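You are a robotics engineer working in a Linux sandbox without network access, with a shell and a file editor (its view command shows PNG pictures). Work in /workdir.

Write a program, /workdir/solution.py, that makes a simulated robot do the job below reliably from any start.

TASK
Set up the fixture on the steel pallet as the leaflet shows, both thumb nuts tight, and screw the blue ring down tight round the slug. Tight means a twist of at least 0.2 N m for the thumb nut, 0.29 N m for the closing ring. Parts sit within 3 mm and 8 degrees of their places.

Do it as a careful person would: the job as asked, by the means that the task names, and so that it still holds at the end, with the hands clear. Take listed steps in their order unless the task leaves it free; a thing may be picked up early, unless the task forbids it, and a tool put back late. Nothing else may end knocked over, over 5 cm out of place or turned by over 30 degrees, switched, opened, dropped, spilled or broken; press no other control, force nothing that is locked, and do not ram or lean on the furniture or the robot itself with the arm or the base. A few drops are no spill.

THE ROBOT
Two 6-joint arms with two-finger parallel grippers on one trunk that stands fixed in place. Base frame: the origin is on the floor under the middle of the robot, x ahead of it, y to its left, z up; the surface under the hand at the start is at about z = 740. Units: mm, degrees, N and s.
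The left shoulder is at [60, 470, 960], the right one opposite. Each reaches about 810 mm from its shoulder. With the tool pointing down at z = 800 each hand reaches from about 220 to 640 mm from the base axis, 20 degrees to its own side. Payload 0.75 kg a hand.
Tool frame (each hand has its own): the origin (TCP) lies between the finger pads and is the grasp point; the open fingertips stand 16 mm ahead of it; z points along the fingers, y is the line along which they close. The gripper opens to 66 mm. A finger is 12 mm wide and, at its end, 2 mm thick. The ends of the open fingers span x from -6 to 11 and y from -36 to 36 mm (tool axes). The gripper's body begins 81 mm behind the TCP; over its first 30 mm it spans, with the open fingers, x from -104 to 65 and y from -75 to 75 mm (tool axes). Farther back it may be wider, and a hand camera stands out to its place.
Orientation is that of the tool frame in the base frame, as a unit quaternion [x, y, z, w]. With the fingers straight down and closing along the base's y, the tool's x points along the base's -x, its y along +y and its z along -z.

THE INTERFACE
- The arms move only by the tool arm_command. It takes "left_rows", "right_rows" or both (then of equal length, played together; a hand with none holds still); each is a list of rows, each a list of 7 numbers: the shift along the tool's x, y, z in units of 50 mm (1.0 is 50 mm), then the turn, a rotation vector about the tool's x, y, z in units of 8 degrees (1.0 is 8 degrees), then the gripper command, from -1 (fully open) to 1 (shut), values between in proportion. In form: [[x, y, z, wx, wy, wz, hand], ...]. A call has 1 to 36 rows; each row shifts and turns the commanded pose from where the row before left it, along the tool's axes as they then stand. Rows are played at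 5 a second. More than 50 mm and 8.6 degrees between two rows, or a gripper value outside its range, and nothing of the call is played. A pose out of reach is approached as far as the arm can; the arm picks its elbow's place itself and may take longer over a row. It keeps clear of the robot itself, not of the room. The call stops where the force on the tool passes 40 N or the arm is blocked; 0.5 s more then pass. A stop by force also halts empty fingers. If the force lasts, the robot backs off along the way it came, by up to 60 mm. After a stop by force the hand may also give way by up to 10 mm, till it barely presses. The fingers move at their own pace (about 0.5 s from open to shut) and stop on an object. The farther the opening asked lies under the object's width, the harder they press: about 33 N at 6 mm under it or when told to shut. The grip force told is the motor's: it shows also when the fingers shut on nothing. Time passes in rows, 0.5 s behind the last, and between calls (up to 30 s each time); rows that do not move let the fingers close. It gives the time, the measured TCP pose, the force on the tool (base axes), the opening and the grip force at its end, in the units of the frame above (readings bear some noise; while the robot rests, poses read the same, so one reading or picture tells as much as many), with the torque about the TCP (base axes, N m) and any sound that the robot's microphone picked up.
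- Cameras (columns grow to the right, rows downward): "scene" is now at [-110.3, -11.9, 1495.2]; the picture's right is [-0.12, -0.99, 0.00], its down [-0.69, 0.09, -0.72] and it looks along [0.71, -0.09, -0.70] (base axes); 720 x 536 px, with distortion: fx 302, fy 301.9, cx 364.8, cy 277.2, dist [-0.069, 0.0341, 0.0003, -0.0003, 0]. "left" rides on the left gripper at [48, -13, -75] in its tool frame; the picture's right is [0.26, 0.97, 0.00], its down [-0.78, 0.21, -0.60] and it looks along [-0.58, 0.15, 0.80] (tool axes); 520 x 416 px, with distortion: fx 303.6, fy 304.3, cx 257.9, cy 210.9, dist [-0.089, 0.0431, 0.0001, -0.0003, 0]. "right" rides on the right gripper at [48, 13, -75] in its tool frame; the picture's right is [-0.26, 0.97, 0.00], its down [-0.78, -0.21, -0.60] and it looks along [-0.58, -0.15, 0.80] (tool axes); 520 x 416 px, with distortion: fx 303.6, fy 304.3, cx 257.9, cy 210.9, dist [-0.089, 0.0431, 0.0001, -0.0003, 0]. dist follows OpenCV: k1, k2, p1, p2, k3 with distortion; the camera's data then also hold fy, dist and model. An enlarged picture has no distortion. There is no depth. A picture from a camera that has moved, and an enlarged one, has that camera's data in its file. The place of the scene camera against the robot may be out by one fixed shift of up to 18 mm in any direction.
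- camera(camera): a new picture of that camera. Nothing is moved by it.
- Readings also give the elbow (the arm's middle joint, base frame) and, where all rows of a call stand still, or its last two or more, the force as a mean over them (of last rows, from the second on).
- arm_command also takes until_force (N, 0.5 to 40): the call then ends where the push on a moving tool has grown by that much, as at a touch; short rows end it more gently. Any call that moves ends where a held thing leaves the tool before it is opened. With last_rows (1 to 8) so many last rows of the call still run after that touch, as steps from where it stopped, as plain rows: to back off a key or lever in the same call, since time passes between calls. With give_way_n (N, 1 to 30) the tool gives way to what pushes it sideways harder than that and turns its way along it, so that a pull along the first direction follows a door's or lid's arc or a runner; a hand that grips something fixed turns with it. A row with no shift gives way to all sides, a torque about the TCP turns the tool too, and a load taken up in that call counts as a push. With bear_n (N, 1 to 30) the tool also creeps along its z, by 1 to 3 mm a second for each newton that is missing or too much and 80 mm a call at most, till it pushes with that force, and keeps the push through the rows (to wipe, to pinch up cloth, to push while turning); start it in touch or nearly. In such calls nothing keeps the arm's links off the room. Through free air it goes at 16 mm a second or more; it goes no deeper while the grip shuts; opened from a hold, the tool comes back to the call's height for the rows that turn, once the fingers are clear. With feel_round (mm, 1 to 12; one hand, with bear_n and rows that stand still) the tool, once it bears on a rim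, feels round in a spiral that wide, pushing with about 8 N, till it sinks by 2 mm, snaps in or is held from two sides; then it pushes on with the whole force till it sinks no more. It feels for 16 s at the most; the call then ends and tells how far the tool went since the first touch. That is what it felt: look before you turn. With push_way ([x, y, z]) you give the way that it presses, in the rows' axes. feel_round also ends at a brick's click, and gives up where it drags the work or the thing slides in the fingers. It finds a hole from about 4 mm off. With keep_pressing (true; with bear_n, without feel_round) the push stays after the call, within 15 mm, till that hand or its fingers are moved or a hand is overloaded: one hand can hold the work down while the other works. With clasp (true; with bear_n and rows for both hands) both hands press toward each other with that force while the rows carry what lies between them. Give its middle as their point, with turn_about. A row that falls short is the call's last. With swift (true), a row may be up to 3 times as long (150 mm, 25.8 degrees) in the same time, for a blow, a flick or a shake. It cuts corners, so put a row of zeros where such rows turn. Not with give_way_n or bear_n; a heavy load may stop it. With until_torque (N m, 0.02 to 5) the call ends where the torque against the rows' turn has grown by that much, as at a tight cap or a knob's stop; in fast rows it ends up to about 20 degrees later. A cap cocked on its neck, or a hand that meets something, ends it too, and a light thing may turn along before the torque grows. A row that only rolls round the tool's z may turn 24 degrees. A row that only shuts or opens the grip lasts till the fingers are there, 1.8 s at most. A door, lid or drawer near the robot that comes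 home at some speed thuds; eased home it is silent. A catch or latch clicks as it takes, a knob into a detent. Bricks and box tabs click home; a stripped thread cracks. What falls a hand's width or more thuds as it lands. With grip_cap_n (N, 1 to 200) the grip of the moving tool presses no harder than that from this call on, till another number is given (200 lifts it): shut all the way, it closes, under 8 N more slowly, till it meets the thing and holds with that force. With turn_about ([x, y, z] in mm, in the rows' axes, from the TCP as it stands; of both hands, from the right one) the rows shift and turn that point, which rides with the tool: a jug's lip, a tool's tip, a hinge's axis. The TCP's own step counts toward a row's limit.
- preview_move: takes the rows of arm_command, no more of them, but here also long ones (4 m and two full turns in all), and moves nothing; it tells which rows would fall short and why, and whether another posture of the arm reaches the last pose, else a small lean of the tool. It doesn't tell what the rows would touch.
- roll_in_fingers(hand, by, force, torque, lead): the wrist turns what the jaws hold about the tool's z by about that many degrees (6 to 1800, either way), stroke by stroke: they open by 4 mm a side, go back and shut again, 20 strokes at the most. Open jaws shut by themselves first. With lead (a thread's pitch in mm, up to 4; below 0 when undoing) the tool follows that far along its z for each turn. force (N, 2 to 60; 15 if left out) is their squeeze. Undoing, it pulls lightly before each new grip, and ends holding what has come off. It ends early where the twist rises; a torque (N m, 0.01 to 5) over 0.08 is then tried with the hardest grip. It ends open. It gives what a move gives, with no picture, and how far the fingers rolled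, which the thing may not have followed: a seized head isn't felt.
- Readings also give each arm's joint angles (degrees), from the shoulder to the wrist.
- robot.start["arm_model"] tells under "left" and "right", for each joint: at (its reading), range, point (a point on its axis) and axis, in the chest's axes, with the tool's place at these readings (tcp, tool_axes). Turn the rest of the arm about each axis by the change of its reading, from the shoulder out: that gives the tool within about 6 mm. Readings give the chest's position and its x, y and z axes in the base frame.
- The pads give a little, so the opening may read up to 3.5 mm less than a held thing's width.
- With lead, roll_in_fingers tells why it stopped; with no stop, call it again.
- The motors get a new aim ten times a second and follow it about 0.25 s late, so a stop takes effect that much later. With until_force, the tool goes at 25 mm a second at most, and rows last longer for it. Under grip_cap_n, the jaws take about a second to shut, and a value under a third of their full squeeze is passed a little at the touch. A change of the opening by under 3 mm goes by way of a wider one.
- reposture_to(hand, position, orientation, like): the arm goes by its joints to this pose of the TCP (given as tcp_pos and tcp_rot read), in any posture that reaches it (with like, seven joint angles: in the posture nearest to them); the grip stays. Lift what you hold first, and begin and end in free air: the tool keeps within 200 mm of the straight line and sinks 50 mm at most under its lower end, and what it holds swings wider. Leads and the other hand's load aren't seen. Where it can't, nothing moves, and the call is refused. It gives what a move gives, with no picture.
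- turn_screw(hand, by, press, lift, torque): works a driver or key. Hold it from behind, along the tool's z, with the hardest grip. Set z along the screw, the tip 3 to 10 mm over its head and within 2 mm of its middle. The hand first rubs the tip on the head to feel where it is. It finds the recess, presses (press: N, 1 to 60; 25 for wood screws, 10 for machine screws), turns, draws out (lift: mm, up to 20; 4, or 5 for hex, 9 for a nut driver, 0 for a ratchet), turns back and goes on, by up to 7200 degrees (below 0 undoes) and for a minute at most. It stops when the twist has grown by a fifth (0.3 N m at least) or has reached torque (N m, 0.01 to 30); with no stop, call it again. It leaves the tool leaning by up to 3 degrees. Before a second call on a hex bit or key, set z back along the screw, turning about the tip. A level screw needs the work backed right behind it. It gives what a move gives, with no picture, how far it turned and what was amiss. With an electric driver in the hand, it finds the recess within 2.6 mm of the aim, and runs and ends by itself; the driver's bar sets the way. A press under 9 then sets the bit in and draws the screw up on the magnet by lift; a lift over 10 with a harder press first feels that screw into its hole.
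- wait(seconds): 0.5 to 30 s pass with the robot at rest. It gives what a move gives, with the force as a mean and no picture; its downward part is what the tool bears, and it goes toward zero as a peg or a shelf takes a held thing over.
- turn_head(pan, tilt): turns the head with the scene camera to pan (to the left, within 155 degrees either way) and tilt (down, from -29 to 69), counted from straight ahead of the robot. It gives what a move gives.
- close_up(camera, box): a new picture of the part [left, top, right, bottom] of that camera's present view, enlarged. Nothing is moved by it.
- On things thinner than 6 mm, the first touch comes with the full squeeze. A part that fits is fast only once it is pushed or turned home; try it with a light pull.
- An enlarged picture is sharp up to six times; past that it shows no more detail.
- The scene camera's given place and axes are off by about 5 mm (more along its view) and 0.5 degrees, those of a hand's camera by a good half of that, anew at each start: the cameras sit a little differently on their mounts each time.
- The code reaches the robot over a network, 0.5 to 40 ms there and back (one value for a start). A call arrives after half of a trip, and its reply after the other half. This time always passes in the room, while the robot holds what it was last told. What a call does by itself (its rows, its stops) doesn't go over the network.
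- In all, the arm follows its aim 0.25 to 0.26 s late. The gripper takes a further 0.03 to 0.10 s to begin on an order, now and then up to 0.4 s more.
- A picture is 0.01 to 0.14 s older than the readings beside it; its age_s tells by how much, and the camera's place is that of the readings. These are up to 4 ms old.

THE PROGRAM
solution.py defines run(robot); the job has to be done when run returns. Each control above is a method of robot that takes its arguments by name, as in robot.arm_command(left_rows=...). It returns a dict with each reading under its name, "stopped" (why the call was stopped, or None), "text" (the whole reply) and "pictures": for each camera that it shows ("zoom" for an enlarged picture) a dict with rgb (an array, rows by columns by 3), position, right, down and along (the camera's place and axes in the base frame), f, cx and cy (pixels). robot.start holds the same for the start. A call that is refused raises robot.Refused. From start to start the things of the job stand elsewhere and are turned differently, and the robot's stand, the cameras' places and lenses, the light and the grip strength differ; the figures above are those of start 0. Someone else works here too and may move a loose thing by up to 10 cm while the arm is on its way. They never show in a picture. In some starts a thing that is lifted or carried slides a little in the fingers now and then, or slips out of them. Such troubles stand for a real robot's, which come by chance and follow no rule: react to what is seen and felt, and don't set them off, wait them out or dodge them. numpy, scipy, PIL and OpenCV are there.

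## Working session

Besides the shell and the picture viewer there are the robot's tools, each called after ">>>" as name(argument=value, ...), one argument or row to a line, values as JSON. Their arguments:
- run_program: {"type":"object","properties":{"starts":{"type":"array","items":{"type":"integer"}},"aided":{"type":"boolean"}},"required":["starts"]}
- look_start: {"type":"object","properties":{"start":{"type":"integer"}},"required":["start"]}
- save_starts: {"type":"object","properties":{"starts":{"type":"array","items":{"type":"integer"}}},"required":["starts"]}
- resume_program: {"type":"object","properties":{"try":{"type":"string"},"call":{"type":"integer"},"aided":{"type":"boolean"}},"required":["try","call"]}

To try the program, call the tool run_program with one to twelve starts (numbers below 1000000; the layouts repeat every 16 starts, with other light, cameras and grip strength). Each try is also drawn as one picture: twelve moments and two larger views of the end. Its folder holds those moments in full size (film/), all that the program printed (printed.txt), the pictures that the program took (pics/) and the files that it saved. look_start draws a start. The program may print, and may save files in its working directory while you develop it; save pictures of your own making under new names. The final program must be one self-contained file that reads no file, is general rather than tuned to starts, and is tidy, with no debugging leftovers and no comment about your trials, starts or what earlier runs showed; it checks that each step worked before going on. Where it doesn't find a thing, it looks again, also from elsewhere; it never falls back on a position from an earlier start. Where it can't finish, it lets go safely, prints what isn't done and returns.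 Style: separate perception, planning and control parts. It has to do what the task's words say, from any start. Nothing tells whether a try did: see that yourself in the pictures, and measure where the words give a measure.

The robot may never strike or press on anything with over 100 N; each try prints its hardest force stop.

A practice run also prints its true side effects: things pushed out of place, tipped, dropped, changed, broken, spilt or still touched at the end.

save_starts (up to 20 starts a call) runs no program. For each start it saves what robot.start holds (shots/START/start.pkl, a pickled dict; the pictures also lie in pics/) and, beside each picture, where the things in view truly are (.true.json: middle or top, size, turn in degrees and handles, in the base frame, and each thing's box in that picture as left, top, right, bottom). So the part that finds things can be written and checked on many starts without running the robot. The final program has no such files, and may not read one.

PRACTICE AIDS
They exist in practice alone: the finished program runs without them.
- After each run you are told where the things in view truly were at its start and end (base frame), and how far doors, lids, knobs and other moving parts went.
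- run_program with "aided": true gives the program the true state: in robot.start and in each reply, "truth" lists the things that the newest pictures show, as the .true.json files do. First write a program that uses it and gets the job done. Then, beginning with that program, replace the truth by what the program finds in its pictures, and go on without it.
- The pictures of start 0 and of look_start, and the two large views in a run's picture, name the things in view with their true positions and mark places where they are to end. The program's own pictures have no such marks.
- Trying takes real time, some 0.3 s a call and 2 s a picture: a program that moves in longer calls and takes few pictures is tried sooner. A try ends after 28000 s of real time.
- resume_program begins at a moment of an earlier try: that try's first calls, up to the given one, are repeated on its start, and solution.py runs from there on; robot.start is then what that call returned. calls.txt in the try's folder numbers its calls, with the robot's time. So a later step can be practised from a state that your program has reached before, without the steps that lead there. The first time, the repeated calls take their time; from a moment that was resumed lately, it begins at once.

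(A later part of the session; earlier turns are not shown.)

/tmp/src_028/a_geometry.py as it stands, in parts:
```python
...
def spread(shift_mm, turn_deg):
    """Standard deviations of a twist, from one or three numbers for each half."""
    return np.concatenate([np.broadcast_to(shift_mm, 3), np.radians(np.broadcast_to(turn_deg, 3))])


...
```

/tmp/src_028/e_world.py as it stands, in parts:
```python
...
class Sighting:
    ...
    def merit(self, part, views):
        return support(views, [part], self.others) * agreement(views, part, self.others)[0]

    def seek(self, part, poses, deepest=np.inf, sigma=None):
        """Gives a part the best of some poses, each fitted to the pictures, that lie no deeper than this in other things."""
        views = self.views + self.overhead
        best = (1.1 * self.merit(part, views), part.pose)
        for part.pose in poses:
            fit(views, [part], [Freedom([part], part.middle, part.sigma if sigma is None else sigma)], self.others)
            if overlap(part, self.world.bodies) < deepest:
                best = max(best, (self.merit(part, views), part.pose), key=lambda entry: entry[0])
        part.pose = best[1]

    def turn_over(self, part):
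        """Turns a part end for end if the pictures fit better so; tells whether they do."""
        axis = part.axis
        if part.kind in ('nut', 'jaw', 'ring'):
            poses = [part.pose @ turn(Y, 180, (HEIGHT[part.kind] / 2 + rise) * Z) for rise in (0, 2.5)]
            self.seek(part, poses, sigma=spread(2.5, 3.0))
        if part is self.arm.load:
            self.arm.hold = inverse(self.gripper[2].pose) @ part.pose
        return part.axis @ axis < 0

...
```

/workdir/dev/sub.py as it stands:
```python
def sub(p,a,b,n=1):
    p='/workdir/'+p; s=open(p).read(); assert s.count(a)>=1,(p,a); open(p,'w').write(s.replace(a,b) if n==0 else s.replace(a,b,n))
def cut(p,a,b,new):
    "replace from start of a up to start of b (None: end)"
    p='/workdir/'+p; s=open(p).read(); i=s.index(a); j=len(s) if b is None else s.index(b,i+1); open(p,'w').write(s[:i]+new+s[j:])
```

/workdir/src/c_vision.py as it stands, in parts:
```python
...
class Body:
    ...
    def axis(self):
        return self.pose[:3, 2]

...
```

```bash
cd /workdir && cat src/d_survey.py
```

```text
def stitch(views, f):
    """One picture from several that were taken from the same place."""
    corners = np.vstack([(np.array([(4, 4), view.size - 5]) - view.centre) / view.f * f for view in views])
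    low, high = corners.min(0), corners.max(0)
    grid = np.stack(np.meshgrid(*(np.arange(a, b) for a, b in zip(low, high))), -1)
    total, weights = np.zeros(grid.shape[:2] + (3,), np.float32), np.zeros(grid.shape[:2], np.float32)
    for view in views:
        pixels = grid / f * view.f + view.centre
        weight = np.minimum(pixels, view.size - 1 - pixels).min(-1).clip(0, 12).astype(np.float32)
        colours = view.sample(cv2.GaussianBlur(view.rgb, (0, 0), 0.4 * view.f / f), pixels).astype(np.float32)
        shared = (weight > 0) & (weights > 0)
        if shared.any():
            colours *= np.median((total[shared] / weights[shared, None] + 1) / (colours[shared] + 1))
        total += colours * weight[..., None]
        weights += weight
    right, down, along = views[0].pose[:3, :3].T
    return View(dict(rgb=(total / weights.clip(1e-3)[..., None]).clip(0, 255).astype(np.uint8), f=f,
                     cx=-low[0], cy=-low[1], right=right, down=down, along=along, position=views[0].eye))


def blur(image, size):
    """A wide Gaussian blur, worked out on a smaller copy."""
    step = max(1.0, size / 3)
    small = cv2.resize(image, None, fx=1 / step, fy=1 / step, interpolation=cv2.INTER_AREA)
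    return cv2.resize(cv2.GaussianBlur(small, (0, 0), size / step), image.shape[::-1], interpolation=cv2.INTER_CUBIC)


def colour_maps(view, wood):
    """How well each pixel has each colour of the kit, given the colour of the wood in that light."""
    rgb = np.log((cv2.GaussianBlur(view.rgb, (0, 0), 0.8).astype(np.float32) + 4) / (wood + 4).astype(np.float32))
    light, cool, red = rgb.mean(2), rgb[..., 2] - rgb[..., 0], rgb[..., 0] - rgb[..., 1]

    def ramp(values, zero, one):
        return ((values - zero) / (one - zero)).clip(0, 1)

    return dict(blue=ramp(cool, 0.75, 1.1) * ramp(light, -2.4, -1.9),
                gold=ramp(cool, -0.3, -0.55) * ramp(light, -2.2, -1.7),
                black=ramp(light, -0.9, -1.3) * ramp(cool, 1.1, 0.8) * ramp(cool, -0.8, -0.5),
                steel=ramp(cool, 0.08, 0.2) * ramp(cool, 0.95, 0.7) * ramp(light, -1.3, -0.9) * ramp(red, 0.1, 0.04),
                paper=ramp(cool, 0.12, 0.25) * ramp(cool, 0.95, 0.7) * ramp(light, -0.05, 0.1),
                wood=ramp(np.abs(cool + 0.03), 0.3, 0.18) * ramp(light, -1.1, -0.8))


COLOUR = dict(pallet='steel', holder='blue', riser='gold', chuck='steel', ring='blue', slug='steel',
              jaw='black', nut='brass', pin='steel')
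CLEAR_SCORE = dict(pallet=0.45, holder=0.7, riser=0.75, chuck=0.7, ring=0.66, slug=0.6, jaw=0.65, nut=0.7, pin=0.6)


def face_points(view, body, others):
    """Pixels of the body's skin that should show its own colour; bare metal shows it facing up."""
    skin = body.skin
    if COLOUR[body.kind] == 'steel':
        skin = skin[body.distance(skin + 2.5 * Z) > 2.2]
    skin = skin[::max(1, len(skin) // 120)]
    if len(skin) and body.kind not in ('jaw', 'ring'):
        skin = skin + 0.12 * (skin.mean(0) - skin)
    for other in others:
        if other is not body and len(skin):
            skin = skin[~hidden(skin, view.eye, other)]
    return view.project(skin)[0]


def colour_share(view, colours, body, others):
    pixels = face_points(view, body, others)
    pixels = pixels[view.contains(pixels)]
    return float(view.sample(colours[COLOUR[body.kind]], pixels[None]).mean()) if len(pixels) > 2 else 0.0


def stances(kind, level):
    """Ways that a part may rest, as turns about its middle: the plain ones first, then ever odder ones."""
    if kind in ROUND_KINDS:
        rod = kind in ('pin', 'slug')
        tilts = ((0,), (90,), (70,), (25, 48)) if rod else ((0,), (18, 34, 48, 180), (65, 90, 115, 135, 155), ())
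        steps = {0: 1, 180: 1, 90: 18 if rod else 24}
        yaws = lambda tilt: np.linspace(0, 180 if rod and tilt == 90 else 360, steps.get(tilt, 16), endpoint=False)
        return [turn(Z, yaw) @ turn(Y, tilt) for tilt in tilts[level] for yaw in yaws(tilt)]
    if kind == 'jaw':
        tilts = ([turn(X, 0)], [turn(X, 90), turn(X, -90)],
                 [turn(X, 180)] + [turn(X, -90) @ turn(Z, roll) for roll in (-35, 35)],
                 [turn(heading(way), tilt) for tilt in (30, 62, 118, 150) for way in range(0, 360, 45)])[level]
        return [turn(Z, yaw) @ tilt for tilt in tilts for yaw in range(0, 360, 15 if level < 3 else 24)]
    tilts = ([turn(X, 0)], [turn(axis, sign * angle) for axis, angle in ((Y, 12), (X, 22)) for sign in (-1, 1)],
             [turn(X, 90), turn(X, -90), turn(X, 38), turn(X, -38), turn(X, 160), turn(X, -160)],
             [turn(Y, pitch) @ turn(X, roll) for pitch in (-28, -14, 14, 28) for roll in (-50, -25, 0, 25, 50)])[level]
    return [turn(Z, yaw) @ tilt for tilt in tilts for yaw in range(0, 180, 5 if level < 3 else 8)]


def grounds_among(bodies):
    return [body for body in bodies if body.shape.deck is not None and body.axis[2] > 0.999]


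def ground_levels(points, grounds):
    """The height of the bench or of the highest of the grounds under each point."""
    floor = np.full(len(points), BENCH_Z)
    for ground in grounds:
        local = carry(inverse(ground.pose), points)
        local[:, 2] = ground.shape.deck - 4
        inside = ground.shape.solids[0].distance(local) < -0.8
        floor = np.where(inside, np.maximum(floor, ground.pose[2, 3] + ground.shape.deck), floor)
    return floor


def rest_height(body, grounds):
    """How far a body is above where it would first touch the ground."""
    skin = body.skin
    return float((skin[:, 2] - ground_levels(skin, grounds)).min())


def rest_poses(body, eye, grounds):
    """The places along the line of sight where a body could rest: on a ground or beside it."""
    way = unit(body.middle - eye)
    way = way / -way[2]
    start = shift(way * (body.skin[:, 2].min() - BENCH_Z)) @ body.pose
    lifts = np.arange(0.0, 46.0, 2.0)
    heights = np.array([rest_height(body.at(shift(-way * lift) @ start), grounds) for lift in lifts])
    free = heights > -1.5
    firsts = np.flatnonzero(free & ~np.r_[False, free[:-1]])
    poses = [shift(-way * (lifts[i] - heights[i] * (heights[i] < 2.5))) @ start for i in firsts]
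    return poses or [body.pose]


def overlap(body, others):
    """How deep a body lies in any of the others."""
    skin = body.skin
    near = [other for other in others if other is not body
            and norm(other.middle - body.middle) < other.shape.radius + body.shape.radius]
    return max([0.0] + [-min(other.distance(skin).min(), body.distance(other.skin).min()) for other in near])


def cover(view, bodies):
    """A mask of the pixels that the bodies take up."""
    mask = np.zeros(view.rgb.shape[:2], np.uint8)
    for body in bodies:
        for solid in body.shape.solids:
            skin = body.shape.skin[solid.distance(body.shape.skin) < 0.5]
            pixels = view.project(carry(body.pose, skin))[0].clip(-5000, 5000)
            cv2.fillConvexPoly(mask, cv2.convexHull(pixels.round().astype(np.int32)), 1)
    return mask


class Finder:
    """Looks for parts in one view of the bench."""

    def __init__(self, view, board=None, refuted=()):
        self.view, self.board, self.refuted = view, board, refuted
        self.scale = view.f / norm(view.on_level(view.size / 2, BOARD_Z) - view.eye)
        self.colours = colour_maps(view, self.wood_colour())
        self.colours['brass'] = self.colours['gold'] * (1 - self.tape())
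        self.paper = self.printed_sheets()
        self.bench = self.bench_top()
        self.claimed = np.zeros(view.rgb.shape[:2], np.float32)

    def wood_colour(self):
        grid = np.stack(np.meshgrid(np.linspace(-1, 1, 40), np.linspace(-1, 1, 24)), -1).reshape(-1, 2)
        if self.board:
            pixels = self.view.project(carry(self.board.pose, np.c_[grid * (BOARD_SIZE / 2 - 15), 0 * grid[:, 0]]))[0]
        else:
            pixels = self.view.size / 2 * (1 + 0.6 * grid)
        return np.median(self.view.sample(self.view.rgb, pixels[None])[0], axis=0)

    def tape(self):
        """A mask of the yellow strips that are too long and too narrow for a nut."""
        gold = (self.colours['gold'] > 0.3).astype(np.uint8)
        wide = cv2.morphologyEx(gold, cv2.MORPH_OPEN, np.ones((round(17 * self.scale),) * 2))
        contours = cv2.findContours(gold & ~wide, cv2.RETR_EXTERNAL, cv2.CHAIN_APPROX_SIMPLE)[0]
        strips = [contour for contour in contours if max(cv2.minAreaRect(contour)[1]) > 50 * self.scale]
        return cv2.drawContours(np.zeros_like(gold), strips, -1, 1, cv2.FILLED) & ~wide

    def printed_sheets(self):
        """A mask of the leaflets, whose pictures look like parts."""
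        sheets = np.zeros(self.view.rgb.shape[:2], np.uint8)
        white = cv2.morphologyEx((self.colours['paper'] > 0.5).astype(np.uint8), cv2.MORPH_CLOSE, np.ones((5, 5)))
        for contour in cv2.findContours(white, cv2.RETR_EXTERNAL, cv2.CHAIN_APPROX_SIMPLE)[0]:
            if cv2.contourArea(contour) > (50 * self.scale) ** 2 and contour[:, 0, 1].min() < 0.06 * self.view.size[1]:
                cv2.fillConvexPoly(sheets, cv2.convexHull(contour), 1)
        return sheets

    def bench_top(self):
        """A mask of the bench, with all that stands on it."""
        wood = (np.maximum(self.colours['wood'], self.colours['gold']) > 0.5).astype(np.uint8)
        wood = cv2.morphologyEx(cv2.morphologyEx(wood, cv2.MORPH_OPEN, np.ones((3, 3))), cv2.MORPH_CLOSE, np.ones((7, 7)))
        contour = max(cv2.findContours(wood, cv2.RETR_EXTERNAL, cv2.CHAIN_APPROX_SIMPLE)[0], key=cv2.contourArea)
        return cv2.fillConvexPoly(np.zeros_like(wood), cv2.convexHull(contour), 1)

    def off_board(self, points):
        if not self.board:
            return np.zeros(len(points))
        return (np.abs(carry(inverse(self.board.pose), points)[:, :2]) - BOARD_SIZE / 2).max(1).clip(0)

    def spots(self, kind, known, count=5):
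        """Points round which the part's colour gathers, unless a known thing or a stripe accounts for it."""
        taken = cover(self.view, [body for body in known if body.kind != 'board'])
        colour = self.colours[COLOUR[kind]] * cv2.erode(self.bench & ~(taken | self.paper), np.ones((5, 5)))
        size = dict(nut=7, jaw=11, ring=16, holder=16).get(kind, 24) * self.scale
        near = blur(colour, size)
        mass = near - 0.8 * blur(colour, 2.5 * size)
        pixels = np.argwhere((mass >= cv2.dilate(mass, np.ones((int(2 * size) + 1,) * 2))) & (mass > 0.04))[:, ::-1]
        ring = 1.5 * SHAPES[kind].radius * self.scale * np.array([heading(angle)[:2] for angle in range(0, 360, 10)])
        spots = []
        for pixel, point in zip(pixels, self.view.on_level(pixels, BOARD_Z + 10)):
            flanks = self.view.sample(near, [pixel + ring]).reshape(2, -1).min(0).max()
            merit = min(mass[pixel[1], pixel[0]], near[pixel[1], pixel[0]] - 1.2 * flanks)
            if merit > 0.02:
                spots.append((merit / (1 + (self.off_board(point[None])[0] / 70) ** 2), point))
        return [point for _, point in sorted(spots, key=lambda spot: -spot[0])[:count]]

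    def grid(self, step):
        """Points all over the bench near the board. Polished rods mirror the wood and make no spots."""
        half = BOARD_SIZE / 2 + 110
        xy = np.stack(np.meshgrid(*(np.arange(-h, h + step / 2, step) for h in half)), -1).reshape(-1, 2)
        points = carry(self.board.pose, np.c_[xy, np.full(len(xy), 10.0)])
        return points[self.view.contains(self.view.project(points)[0], 10)]

    def credit(self, body, known):
        """How believable a pose is by its colour and its place, from 0 to 1."""
        foot = self.view.project(body.middle * (1, 1, 0) + Z * body.skin[:, 2].min())[0][None, None]
        if self.view.sample(self.paper, foot).any() or overlap(body, known) > 12:
            return 0.0
        colour = colour_share(self.view, self.colours, body, known)
        if body.kind == 'chuck' and abs(body.axis[2]) < 0.95:  # tilted steel mirrors the wood
            colour = max(colour, 0.45)
        far = np.clip((self.off_board(body.middle[None])[0] - 45) / 40, 0, 1)
        pixels = Trace(self.view, body).pixels
        borrowed = self.view.sample(self.claimed, pixels[None]).mean() if len(pixels) else 0.0
        doubts = sum(other.kind == body.kind and norm(other.middle - body.middle) < 8
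                     and abs(other.axis @ body.axis) > 0.97 for other in self.refuted)
        doubts += body.skin[:, 2].min() > BOARD_Z + 10
        return min(1.0, 0.45 + 0.8 * colour) * (1 - 0.25 * far) * min(1.0, 1.15 - 0.7 * borrowed) * 0.8 ** doubts

    def guesses(self, kind, level, known):
        """Rough poses of a part, the likeliest first."""
        view, shape, rod = self.view, SHAPES[kind], kind in ('pin', 'slug')
        points, reach = (self.grid(90), 52) if rod else (self.spots(kind, known), 8 + 0.4 * shape.radius)
        result = []
        for point, stance in itertools.product(points, stances(kind, level)):
            body, way = Body(kind, shift(point) @ stance @ shift(-shape.middle)), unit(point - view.eye)
            body.pose = shift(way / way[2] * (BOARD_Z - 10 * (level > 0) - body.skin[:, 2].min())) @ body.pose
            cell = 0.9 + shape.radius / 70
            for score, move in best_shifts(view, [body], [], reach, 5 if rod and not level else 2, cell):
                result.append((score, body.at(shift(levelled(move, way)) @ body.pose)))
        result = sorted(result, key=lambda entry: -entry[0])[:120]
        result = sorted([(score * self.credit(body, known), body) for score, body in result], key=lambda entry: -entry[0])
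        chosen = []
        for score, body in result:
            if score and sum(norm(body.middle - other.middle) < 15 for other in chosen) < (6 if level else 2):
                chosen.append(body)
        return chosen[:12]

    def refine(self, rough, level, known):
        """Fits a rough pose, keeping the part on its ground; gives the best score and body."""
        view, best = self.view, (0.0, rough)
        grounds = grounds_among(known)
        tilt = 0.05 if level == 0 else 10
        for pose in rest_poses(rough, view.eye, grounds):
            body = rough.at(pose)
            for rounds in (WIDE[:3], FINE):
                fit([view], [body], [Freedom([body], body.middle, spread((6, 6, 0.1), (tilt, tilt, 8)))], known, rounds)
                body.pose = min(rest_poses(body, view.eye, grounds), key=lambda p: gap(p, body.pose)[0])
            share, visible = agreement([view], body, known)
            score = share * visible / (0.75 + 0.25 * visible) * self.credit(body, known) * (overlap(body, known) < 3.5)
            best = max(best, (score - 0.03 * level, body), key=lambda entry: entry[0])
        return best

    def polish(self, best, level, known):
        """Tries the fit again from poses round the best one."""
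        for axis, angle in itertools.product((X, Y, Z), (-1, 1)):
            body = best[1]
            rough = body.at(turn(body.pose[:3, :3] @ axis, angle * 250 / body.shape.radius, body.middle) @ body.pose)
            best = max(best, self.refine(rough, level, known), key=lambda entry: entry[0])
        return best

    def find_in(self, seat, known):
        """The likeliest pose of a part in the guide of a seat, with its score."""
        view, best = self.view, (0.0, None)
        for height in np.arange(0, seat.entry + 3, 4.0):
            body = Body(seat.kind, shift(height * Z) @ seat.pose)
            fit([view], [body], [Freedom([body], body.middle, spread((0.4, 0.4, 2.5), 1.0))], known)
            colour = colour_share(view, self.colours, body, known)
            best = max(best, (agreement([view], body, known)[0] * min(1.0, 0.3 + colour), body), key=lambda entry: entry[0])
        return best

    def find(self, kind, known):
        """The likeliest pose of a part of this kind that is not among the known things, with its score."""
        best, sure = (0.0, None), CLEAR_SCORE[kind]
        self.claimed[:] = 0
        for body in known:
            for pixel in Trace(self.view, body, known).pixels:
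                cv2.circle(self.claimed, tuple(pixel.round().astype(int)), round(1.5 * self.scale), 1.0, -1)
        for level in range(4):
            found = (0.0, None)
            for rough in self.guesses(kind, level, known):
                found = max(found, self.refine(rough, level, known), key=lambda entry: entry[0])
                if found[0] > sure + 0.06:
                    break
            if level and found[0] > max(0.3, best[0] - 0.15):
                found = self.polish(found, level, known)
            best = max(best, found, key=lambda entry: entry[0])
            if best[0] > sure - 0.15 * (level == 2):
                break
        return best


def locate_kit(view):
    """Finds the pallet and the board, and corrects the view's pose by their known sizes."""
    finder, start, best = Finder(view), view.pose, (0.0,)
    for rough in finder.guesses('pallet', 0, [])[:4]:
        for climb in (0, 14, -14):
            view.pose = shift(Z * climb) @ start
            pixel = finder.view.project(shift(Z * climb)[:3, 3] + rough.middle)[0]
            middle = view.on_level(pixel, BOARD_Z + rough.shape.middle[2])
            pallet = rough.at(shift(middle - rough.middle) @ rough.pose)
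            fit([view], [pallet], [Freedom([pallet], middle, spread((6, 6, 0.01), (0.01, 0.01, 5)))])
            board = Body('board', pallet.pose)
            move = best_shifts(view, [board], [pallet], 45, cell_mm=2.0)[0][1]
            board.pose = shift(view.on_level(view.project(board.pose[:3, 3] + move)[0], BOARD_Z) * (1, 1, 0)
                               - board.pose[:3, 3] * (1, 1, 0)) @ board.pose
            freedoms = [Freedom([body], body.middle, spread((15, 15, 0.01), (0.01, 0.01, 2))) for body in (pallet, board)]
            freedoms.append(Freedom([view], view.eye, spread((0.01, 0.01, 12), (0.4, 0.4, 0.01))))
            fit([view], [pallet, board], freedoms, [pallet], ((4, 4),) + WIDE)
            score = min(agreement([view], body, [pallet])[0] for body in (pallet, board))
            best = max(best, (score, view.pose, pallet, board), key=lambda entry: entry[0])
        if best[0] > 0.65:
            break
    view.pose = best[1] if best[0] else start
    return best[2:] if best[0] > 0.45 else None


class Terrain:
    """How high unknown things beside the board may stand, judged by their outlines in one view."""

    CELL = 5.0

    def __init__(self, finder, known):
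        view, colours = finder.view, finder.colours
        strange = (np.maximum(colours['wood'], colours['gold']) < 0.4) & (cv2.erode(finder.bench, np.ones((15, 15))) > 0)
        strange = (strange | (finder.paper > 0)) & (cv2.dilate(cover(view, known), np.ones((9, 9))) == 0)
        strange = cv2.morphologyEx(strange.astype(np.uint8), cv2.MORPH_OPEN, np.ones((3, 3)))
        gap_px = int(14 * finder.scale)
        strange = cv2.morphologyEx(strange, cv2.MORPH_CLOSE, np.ones((gap_px, 3)))
        self.corner = finder.board.middle[:2] - 480
        xy = self.corner + self.CELL * np.stack(np.meshgrid(np.arange(192), np.arange(192), indexing='ij'), -1)
        feet = view.project(np.dstack([xy, np.full(xy.shape[:2], BENCH_Z)]))[0]
        rising = view.contains(feet)
        self.heights = np.zeros(xy.shape[:2], np.float32)
        for height in range(0, 280, 6):
            pixels = view.project(np.dstack([xy, np.full(xy.shape[:2], BENCH_Z + height)]))[0]
            rising &= view.sample(strange, pixels) > 0
            self.heights[rising] = height + 6
        tall = cv2.dilate(self.heights * (self.heights > 14), np.ones((3, 3)))
        inward = cv2.distanceTransform((tall > 0).astype(np.uint8), cv2.DIST_L2, 3) * self.CELL
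        self.heights = BENCH_Z + np.minimum(tall, 10 + 3.5 * inward)

    def clearance(self, points):
        cells = ((points[:, :2] - self.corner) / self.CELL).round().astype(int).clip(0, 191)
        heights = self.heights[cells[:, 0], cells[:, 1]]
        return (points[:, 2] - heights) * np.where(heights > BENCH_Z, 0.6, 1.0)
```

```bash
cd /workdir && cat dev/hooks.py dev/build.py dev/t36.py dev/sum.py
```

```text
# ---------------- dev hooks
import pickle, time, os, sys
np.set_printoptions(precision=2, suppress=True, linewidth=200)
TXT = open('log.txt', 'w'); REC = []; NCALL = [0]; T0 = time.time()
def say(*a): print(*a, file=TXT, flush=True)
def dtw(t): return np.r_[t[:3], np.degrees(t[3:])]
TN = {'steel pallet':'pallet','dowel pin':'pin','riser plate':'riser','chuck body':'chuck','soft jaw':'jaw','slim aluminium slug':'slug','thumb nut':'nut','closing ring':'ring'}
TRUTH = []; OFF = [None]
def terr(b, since, w):
    ts = [t for n, t in TRUTH if n >= since and TN[t['name']] == b.kind]
    if OFF[0] is None:
        ps = [t for n, t in TRUTH if TN[t['name']] == 'pallet']
        if ps: OFF[0] = np.array(ps[-1]['centre']) - w.pallet.middle
    if not ts or OFF[0] is None: return ''
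    t = min(ts, key=lambda t: norm(t['centre'] - b.middle - OFF[0])); e = b.middle + OFF[0] - t['centre']; a = angle_between(b.axis, Z)
    da = min(abs(a - t['tilt']), abs(180 - a - t['tilt']))
    return f"!{e.round(0).astype(int)}t{a:.0f}/{t['tilt']}" if norm(e) > 2.5 or da > 3 else ''
TIME_CAP = 1600
class Spy:
    def __init__(s, r): s.r = r; s.start = r.start; s.Refused = r.Refused; s.t = s.t0 = r.start.get('t', 0)
    def __getattr__(s, n):
        def f(**kw):
            if s.t - s.t0 > TIME_CAP: raise RuntimeError('dev time cap')
            r = getattr(s.r, n)(**kw); NCALL[0] += 1; s.t = r.get('t', s.t)
            for t in r.get('truth') or []:
                if t['name'] in TN: TRUTH.append((NCALL[0], t))
            if n not in ('close_up',):
                REC.append((n, kw, {k: v for k, v in r.items() if k not in ('pictures', 'truth')}))
                if r.get('stopped') or n not in ('arm_command', 'turn_head') or 'ound' in r['text'] or 'heard' in r['text']:
                    say('   CALL', NCALL[0], n, {k: v for k, v in kw.items() if 'rows' not in k}, '|', ' / '.join(l for l in r['text'].split('\n') if not l.startswith(('left_', 'right_', 'chest', 'head', 'truth')))[:500])
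            return r
        return f
def _draw(view, bodies, others, k=1):
    im = np.ascontiguousarray(cv2.resize(view.rgb[..., ::-1], None, fx=k, fy=k))
    for b in bodies:
        t = Trace(view, b, others)
        if len(t):
            t.match(0.3, 1.2)
            for p, s in zip(t.pixels, t.strength):
                cv2.circle(im, tuple(int(x) for x in ((p + .5) * k - .5) * 16), 14, (0, 255, 0) if s > 0.25 else (0, 0, 255), -1, cv2.LINE_AA, 4)
    return im
class _P(pickle.Pickler):
    light = False
    def persistent_id(s, o):
        if isinstance(o, type) and globals().get(o.__name__) is o and o.__name__ not in ('Rotation',): return ('class', o.__name__)
        if isinstance(o, Shape):
            for k, v in SHAPES.items():
                if v is o: return ('shape', k)
        if isinstance(o, View): o._maps = {}; o._padded = (None, None)
        if s.light and isinstance(o, Link): return ('link', json.dumps({k: v for k, v in o.reading.items() if 'width' in k}))
def dumps(o, light):
    import io
    f = io.BytesIO(); p = _P(f); p.light = light; p.dump(o); return f.getvalue()
import json
_look = World.look; NLOOK = [0]; LOOKS = []
def look(self, arm, focus, *a, **kw):
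    since = NCALL[0] + 1; t = time.process_time(); before = arm.pose; hold = arm.hold; snap = dumps((self.bodies, arm, self.scene_pose), True)
    s = _look(self, arm, focus, *a, **kw); NLOOK[0] += 1; t = time.process_time() - t
    say(f'   look{NLOOK[0]} c{NCALL[0]} t{self.link.robot.t:.0f}', arm.side[0], 'd', dtw(twist_to(before, arm.pose)).round(1), f'q{s.quality(s.things):.2f}',
        ' '.join(f'{b.kind}{s.share(b):.2f}{terr(b, since, self)}' for b in s.things + [arm.load] * bool(arm.load) if norm(b.middle - focus) < 45 or b is arm.load),
        *(('hold', dtw(twist_to(hold, arm.hold)).round(1)) if arm.load else ()), f'{t:.1f}s')
    ims = [_draw(v, s.things + s.gripper[:2] + [arm.load] * bool(arm.load), s.others) for v in s.views + s.overhead]
    cv2.imwrite(f'look{NLOOK[0]:03d}.jpg', np.hstack([cv2.resize(i, (int(i.shape[1] * 417 / i.shape[0]), 417), interpolation=cv2.INTER_AREA) for i in ims]), [cv2.IMWRITE_JPEG_QUALITY, 88])
    pickle.dump(dict(call=NCALL[0], snap=snap, focus=focus, n=len(s.views), pose=arm.pose, kw={k: (self.bodies.index(v) if isinstance(v, Body) else v) for k, v in kw.items()},
                     views=[(cv2.imencode('.jpg', v.rgb, [cv2.IMWRITE_JPEG_QUALITY, 97])[1], v.f, v.centre) for v in s.views + s.overhead]), open(f'look{NLOOK[0]:03d}.pkl', 'wb'))
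    return s
World.look = look
_survey = World.survey; NSURV = [0]
def survey(self, view, seats=()):
    t = time.process_time(); since = NCALL[0] - 12; _survey(self, view, seats); NSURV[0] += 1
    say(f'SURVEY{NSURV[0]} c{NCALL[0]} {time.process_time() - t:.0f}s', ' '.join(f'{b.kind}{b.seen:.2f}{terr(b, since, self)}' for b in self.bodies if b.loose or b.kind in ('holder', 'pallet')), 'missing', self.missing())
    cv2.imwrite(f'survey{NSURV[0]}.jpg', _draw(view, self.bodies, self.bodies)); cv2.imwrite(f'survey{NSURV[0]}_raw.jpg', view.rgb[..., ::-1], [cv2.IMWRITE_JPEG_QUALITY, 97])
    pickle.dump((view.f, view.centre, view.pose, [(b.kind, b.pose, b.loose) for b in self.bodies], [t for n, t in TRUTH if n >= since]), open(f'survey{NSURV[0]}.pkl', 'wb'))
World.survey = survey
_complete = Job.complete
def complete(self, seats):
    checkpoint(seats[0].kind, self); _complete(self, seats)
if os.environ.get('X') is None: Job.STEPS_PER_GROUP = 10
Job.complete = complete
_follow = Arm.follow; MOVES = []
def follow(self, path, *a, **kw):
    q0 = self.q
    r = _follow(self, path, *a, **kw)
    MOVES.append((self.side, q0, np.array(path), self.q, kw))
    if VERBOSE: say(f'      go c{NCALL[0]} n{len(path)}', 'dq', path[-1] - q0, 'err', self.q - path[-1], 'mm', twist_to(self.chain.forward(path[-1]), self.chain.forward(self.q))[:3], 'F', self.link.reading[self.side + '_contact_force'])
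    return r
Arm.follow = follow
VERBOSE = False
def checkpoint(name, obj):
    link = obj.link; robot = link.robot; link.robot = None
    open(f'ck_{name}_{NCALL[0]}.pkl', 'wb').write(dumps((obj, {k: v for k, v in robot.start.items() if k != 'truth'}, NCALL[0]), False))
    link.robot = robot; say('CHECKPOINT', name, NCALL[0])
def restore(path, robot):
    class U(pickle.Unpickler):
        def persistent_load(s, p): return globals()[p[1]] if p[0] == 'class' else SHAPES[p[1]]
    obj, start, NCALL[0] = U(open(path, 'rb')).load()
    obj.link.robot = robot; robot.start = start
    return obj
def run(robot):
    import traceback
    try: main(Spy(robot))
    except Exception: say(traceback.format_exc()); print(traceback.format_exc()[-600:])
    finally:
        pickle.dump(dict(rec=REC, truth=TRUTH, moves=MOVES), open('log.pkl', 'wb')); print('real', round(time.time() - T0), 'cpu', round(time.process_time()))
import sys,glob
src=''.join(open(f).read() for f in sorted(glob.glob('/workdir/src/[a-z]_*.py')))
if len(sys.argv)>1:
    src="import os\nos.environ['OPENBLAS_NUM_THREADS']='1'\n"+src+'\n_run = globals().get("run")\ndef main(robot): _run(robot)\n'+open('/workdir/dev/hooks.py').read()+''.join(open(f'/workdir/dev/{a}.py').read() for a in sys.argv[1:] if a!='-')
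open('/workdir/solution.py','w').write(src)
import os; os.environ['OPENBLAS_NUM_THREADS']='1'
from lib import *
TN = {'steel pallet':'pallet','dowel pin':'pin','riser plate':'riser','chuck body':'chuck','soft jaw':'jaw','slim aluminium slug':'slug','thumb nut':'nut','closing ring':'ring'}
# regression of the survey on saved surveys: t36.py part nparts pattern..
files=sorted(sum((glob.glob(f'/workdir/runs/{a}*/survey*_raw.jpg') for a in sys.argv[3:]),[]),key=lambda f:(f.split('/')[-2],int(f.split('survey')[-1].split('_')[0])))
todo=[];last=None
for f in files:
    run=f.split('/')[-2]; n=int(f.split('survey')[-1].split('_')[0])
    tr=pickle.load(open(f.replace('_raw.jpg','.pkl'),'rb'))[4]
    key=(run,sorted({(t['name'],tuple(round(x/6) for x in t['centre'])) for t in tr}))
    if key!=last and tr: todo.append((run,n))
    last=key
for run,n in todo[int(sys.argv[1])::int(sys.argv[2])]:
    v,bs,tr=loadsurvey(run,n); w=World(None); w.bodies=[Body(k,p) for k,p,l in bs if not l and k!='holder']; w.pallet,w.board=w.bodies[:2]
    t0=time.time(); w.survey(v); T=list({(t['name'],tuple(round(x/6) for x in t['centre'])):t for t in tr}.values())
    ps=[t for t in T if t['name']=='steel pallet']
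    if not ps: continue
    off=np.array(ps[-1]['centre'])-w.pallet.middle; out=[]
    for b in w.bodies:
        if b.loose:
            ts=[t for t in T if TN[t['name']]==b.kind]
            if not ts: out.append(f'{b.kind}?{b.seen:.2f}'); continue
            t=min(ts,key=lambda t:norm(t['centre']-b.middle-off)); e=b.middle+off-t['centre']; a=angle_between(b.axis,Z); da=min(abs(a-t['tilt']),abs(180-a-t['tilt']))
            if norm(e)>7 or da>12: out.append(f"{b.kind}{b.seen:.2f}{e.round()}t{a:.0f}/{t['tilt']}@{t['centre']}")
    print(run,n,f'{time.time()-t0:.0f}s',*out,*(['missing',w.missing()] if w.missing() else []),flush=True)
import sys,glob,re,pickle
for d in sorted(sum((glob.glob(f'/workdir/runs/{a}*/') for a in sys.argv[1:]),[])):
    L=open(d+'log.txt').read().split('\n'); print('==',d.split('/')[-2])
    out=[]
    for l in L:
        if l.startswith('PLAN'): w=l.split(); out.append(f'{w[1]}{"" if "seat True" in l else ">"}')
        elif l.startswith('SETBACK'): out.append('['+l[8:]+']')
        elif l.startswith(('DROP','FAILED')): out.append(l.split()[0])
        elif l.startswith('BORNE'): out.append('T%.2f'%float(l.split()[-1]))
        elif l.startswith('SCREW'): out.append('('+' '.join(l.split()[-3:])+')')
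        elif l.startswith('   enter'): out[-1]+='.'
        elif 'Traceback' in l or 'Error' in l: out.append(l)
        elif l.startswith('   CALL') and ('thud' in l or 'crack' in l): out.append('THUD' if 'thud' in l else 'CRACK')
    print(' '.join(out))
    try:
        T=pickle.load(open(d+'log.pkl','rb'))['truth']; last={}
        for n,t in T:
            if abs(t['centre'][2]-825)<3 and 'jaw' in t['name'] or 'nut' in t['name'] and t['centre'][2]>800 or 'ring' in t['name']: last[(t['name'][:9],round(t['centre'][0]/8),round(t['centre'][1]/8))]=(n,t)
        print('   tilts',[(k[0],t['tilt'],t['centre'][2]) for k,(n,t) in last.items() if t['centre'][2]>800 and n>len(T)*0 and t['centre'][2]<834 and (t['tilt']>2)])
    except Exception as e: print(e)
```

```bash
cd /workdir && python3 - <<'E'
import sys; sys.path.insert(0,'dev')
from sub import *
sub('src/e_world.py','''    def seek(self, part, poses, deepest=np.inf, sigma=None):
        """Gives a part the best of some poses, each fitted to the pictures, that lie no deeper than this in other things."""
        views = self.views + self.overhead
        best = (1.1 * self.merit(part, views), part.pose)''','''    def seek(self, part, poses, deepest=np.inf, sigma=None, margin=1.1):
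        """Gives a part the best of some poses, each fitted to the pictures, that lie no deeper than this in other things."""
        views = self.views + self.overhead
        best = (margin * self.merit(part, views), part.pose)''')
sub('src/e_world.py','''            self.seek(part, poses, sigma=spread(2.5, 3.0))''','''            self.seek(part, poses, sigma=spread(2.5, 3.0), margin=1.25 if axis[2] > 0.95 else 1.1)''')
E
python3 dev/build.py - && cp -r src /tmp/src_029 && cat dev/t9.py && (cd dev && (timeout 560 python3 t9.py 0 1 2 3 4 5 6 7 > /tmp/a.txt 2>&1 & timeout 560 python3 t9.py 8 9 10 11 12 13 14 15 > /tmp/b.txt 2>&1; wait; cat /tmp/a.txt /tmp/b.txt))
```

```text
from lib import *
N={'steel pallet':'pallet','fixture kit board':'board','dowel pin':'pin','riser plate':'riser','chuck body':'chuck','soft jaw':'jaw','slim aluminium slug':'slug','thumb nut':'nut','closing ring':'ring'}
for s in map(int,sys.argv[1:]):
    t0=time.time(); v=stitch(survey_views(s),1500); th=[t for t in truth(s) if t['name'] in N]
    pal,board=locate_kit(v); t1=time.time()
    off=np.array([t for t in th if t['name']=='steel pallet'][0]['centre'])-pal.middle
    F=Finder(v,board); known=[pal,board]; out=[]
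    for kind in ('holder','riser','chuck','ring','slug','jaw','jaw','nut','nut','pin','pin'):
        sc,b=F.find(kind,known)
        if b is None: out.append(kind+' NONE'); continue
        known.append(b)
        if kind=='holder': out.append(f'hold {sc:.2f}'); continue
        t=min([t for t in th if N[t['name']]==kind],key=lambda t:norm(t['centre']-b.middle-off))
        e=b.middle+off-t['centre']; tl=angle_between(b.axis,Z); 
        bad=norm(e)>3.5 or abs(tl-t['tilt'])>5 or sc<.55
        out.append(f"{kind} {sc:.2f}"+(f" !!{e.round(0)} tilt {tl:.0f}/{t['tilt']}" if bad else ''))
    print(s,off.round(0),f'{t1-t0:.1f}s {time.time()-t1:.1f}s',' '.join(out),flush=True)
    im=draw(v,known); im[F.paper>0]//=2; cv2.imwrite(f'/workdir/v/s{s}.png',im)
    pickle.dump((v.pose,[(b.kind,b.pose) for b in known]),open(f'/tmp/world{s}.pkl','wb'))
    T=Terrain(F,known); im=cv2.applyColorMap(((T.heights-740)*2).clip(0,255).astype(np.uint8),cv2.COLORMAP_JET)
    for b in known:
        for c in ((b.skin[:,:2]-T.corner)/5).round().astype(int)[::1]: 
            if b.kind!='board' or 1: im[c[0],c[1]]=(90,90,90) if b.kind=='board' else (255,255,255)
    cv2.imwrite(f'/workdir/v/t{s}.png',im[::-1,::-1][10:150])
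0 [-9.  7. -1.] 2.6s 13.0s hold 0.90 riser 0.89 chuck 0.75 ring 0.76 slug 0.67 jaw 0.75 jaw 0.66 nut 0.76 nut 0.74 pin 0.67 pin 0.65
1 [-4.  6. -1.] 2.5s 8.7s hold 0.97 riser 0.95 chuck 0.87 ring 0.75 slug 0.75 jaw 0.85 jaw 0.82 nut 0.77 nut 0.77 pin 0.84 pin 0.68
2 [ 2. -0. -1.] 2.1s 15.3s hold 0.95 riser 0.93 chuck 0.81 ring 0.66 slug 0.72 jaw 0.82 jaw 0.76 nut 0.71 nut 0.52 !![-3. -1.  0.] tilt 46/46 pin 0.81 pin 0.79
3 [ 5. -1. -1.] 2.3s 12.6s hold 0.96 riser 0.90 chuck 0.87 ring 0.68 slug 0.69 jaw 0.86 jaw 0.89 nut 0.81 nut 0.73 pin 0.77 pin 0.79
4 [ 1. -7. -1.] 2.6s 12.2s hold 0.93 riser 0.88 chuck 0.76 ring 0.74 slug 0.63 jaw 0.81 jaw 0.82 nut 0.78 nut 0.80 pin 0.77 pin 0.63
5 [  4. -10.  -1.] 2.7s 20.3s hold 0.98 riser 0.95 chuck 0.86 ring 0.78 slug 0.68 jaw 0.86 jaw 0.80 nut 0.80 nut 0.69 !![-1. -3. -1.] tilt 31/47 pin 0.68 pin 0.59
6 [13.  0. -1.] 2.9s 9.3s hold 0.94 riser 0.92 chuck 0.86 ring 0.74 slug 0.67 jaw 0.82 jaw 0.69 nut 0.78 nut 0.73 pin 0.69 pin 0.83
7 [ 9.  1. -1.] 2.2s 11.0s hold 0.95 riser 0.91 chuck 0.86 ring 0.74 slug 0.80 jaw 0.82 jaw 0.71 nut 0.80 nut 0.77 pin 0.66 pin 0.75
8 [ 8. -5. -1.] 2.7s 23.7s hold 0.92 riser 0.84 chuck 0.69 ring 0.71 slug 0.64 jaw 0.76 jaw 0.63 nut 0.75 nut 0.75 pin 0.67 pin 0.65
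9 [ 3. -2. -1.] 3.1s 7.1s hold 0.96 riser 0.91 chuck 0.84 ring 0.78 slug 0.70 jaw 0.81 jaw 0.78 nut 0.79 nut 0.76 pin 0.77 pin 0.84
10 [-11.   0.  -1.] 2.5s 15.2s hold 0.97 riser 0.91 chuck 0.83 ring 0.76 slug 0.73 jaw 0.81 jaw 0.79 nut 0.77 nut 0.71 pin 0.72 pin 0.56
11 [-15.  -2.  -1.] 3.3s 8.0s hold 0.97 riser 0.95 chuck 0.82 ring 0.77 slug 0.73 jaw 0.84 jaw 0.70 nut 0.78 nut 0.79 pin 0.74 pin 0.73
12 [-8.  6. -1.] 3.1s 11.0s hold 0.94 riser 0.92 chuck 0.86 ring 0.79 slug 0.77 jaw 0.84 jaw 0.73 nut 0.77 nut 0.74 pin 0.75 pin 0.72
13 [ 4. -2. -1.] 2.1s 19.7s hold 0.94 riser 0.92 chuck 0.82 ring 0.74 slug 0.66 jaw 0.84 jaw 0.81 nut 0.76 nut 0.57 !![ 2. -2.  4.] tilt 125/44 pin 0.69 pin 0.59
14 [ 4.  4. -1.] 2.6s 9.6s hold 0.95 riser 0.93 chuck 0.85 ring 0.75 slug 0.72 jaw 0.82 jaw 0.84 nut 0.77 nut 0.69 pin 0.73 pin 0.71
15 [ 9. -2. -1.] 3.1s 7.0s hold 0.94 riser 0.85 chuck 0.82 ring 0.76 slug 0.78 jaw 0.79 jaw 0.81 nut 0.77 nut 0.72 pin 0.82 pin 0.74
```

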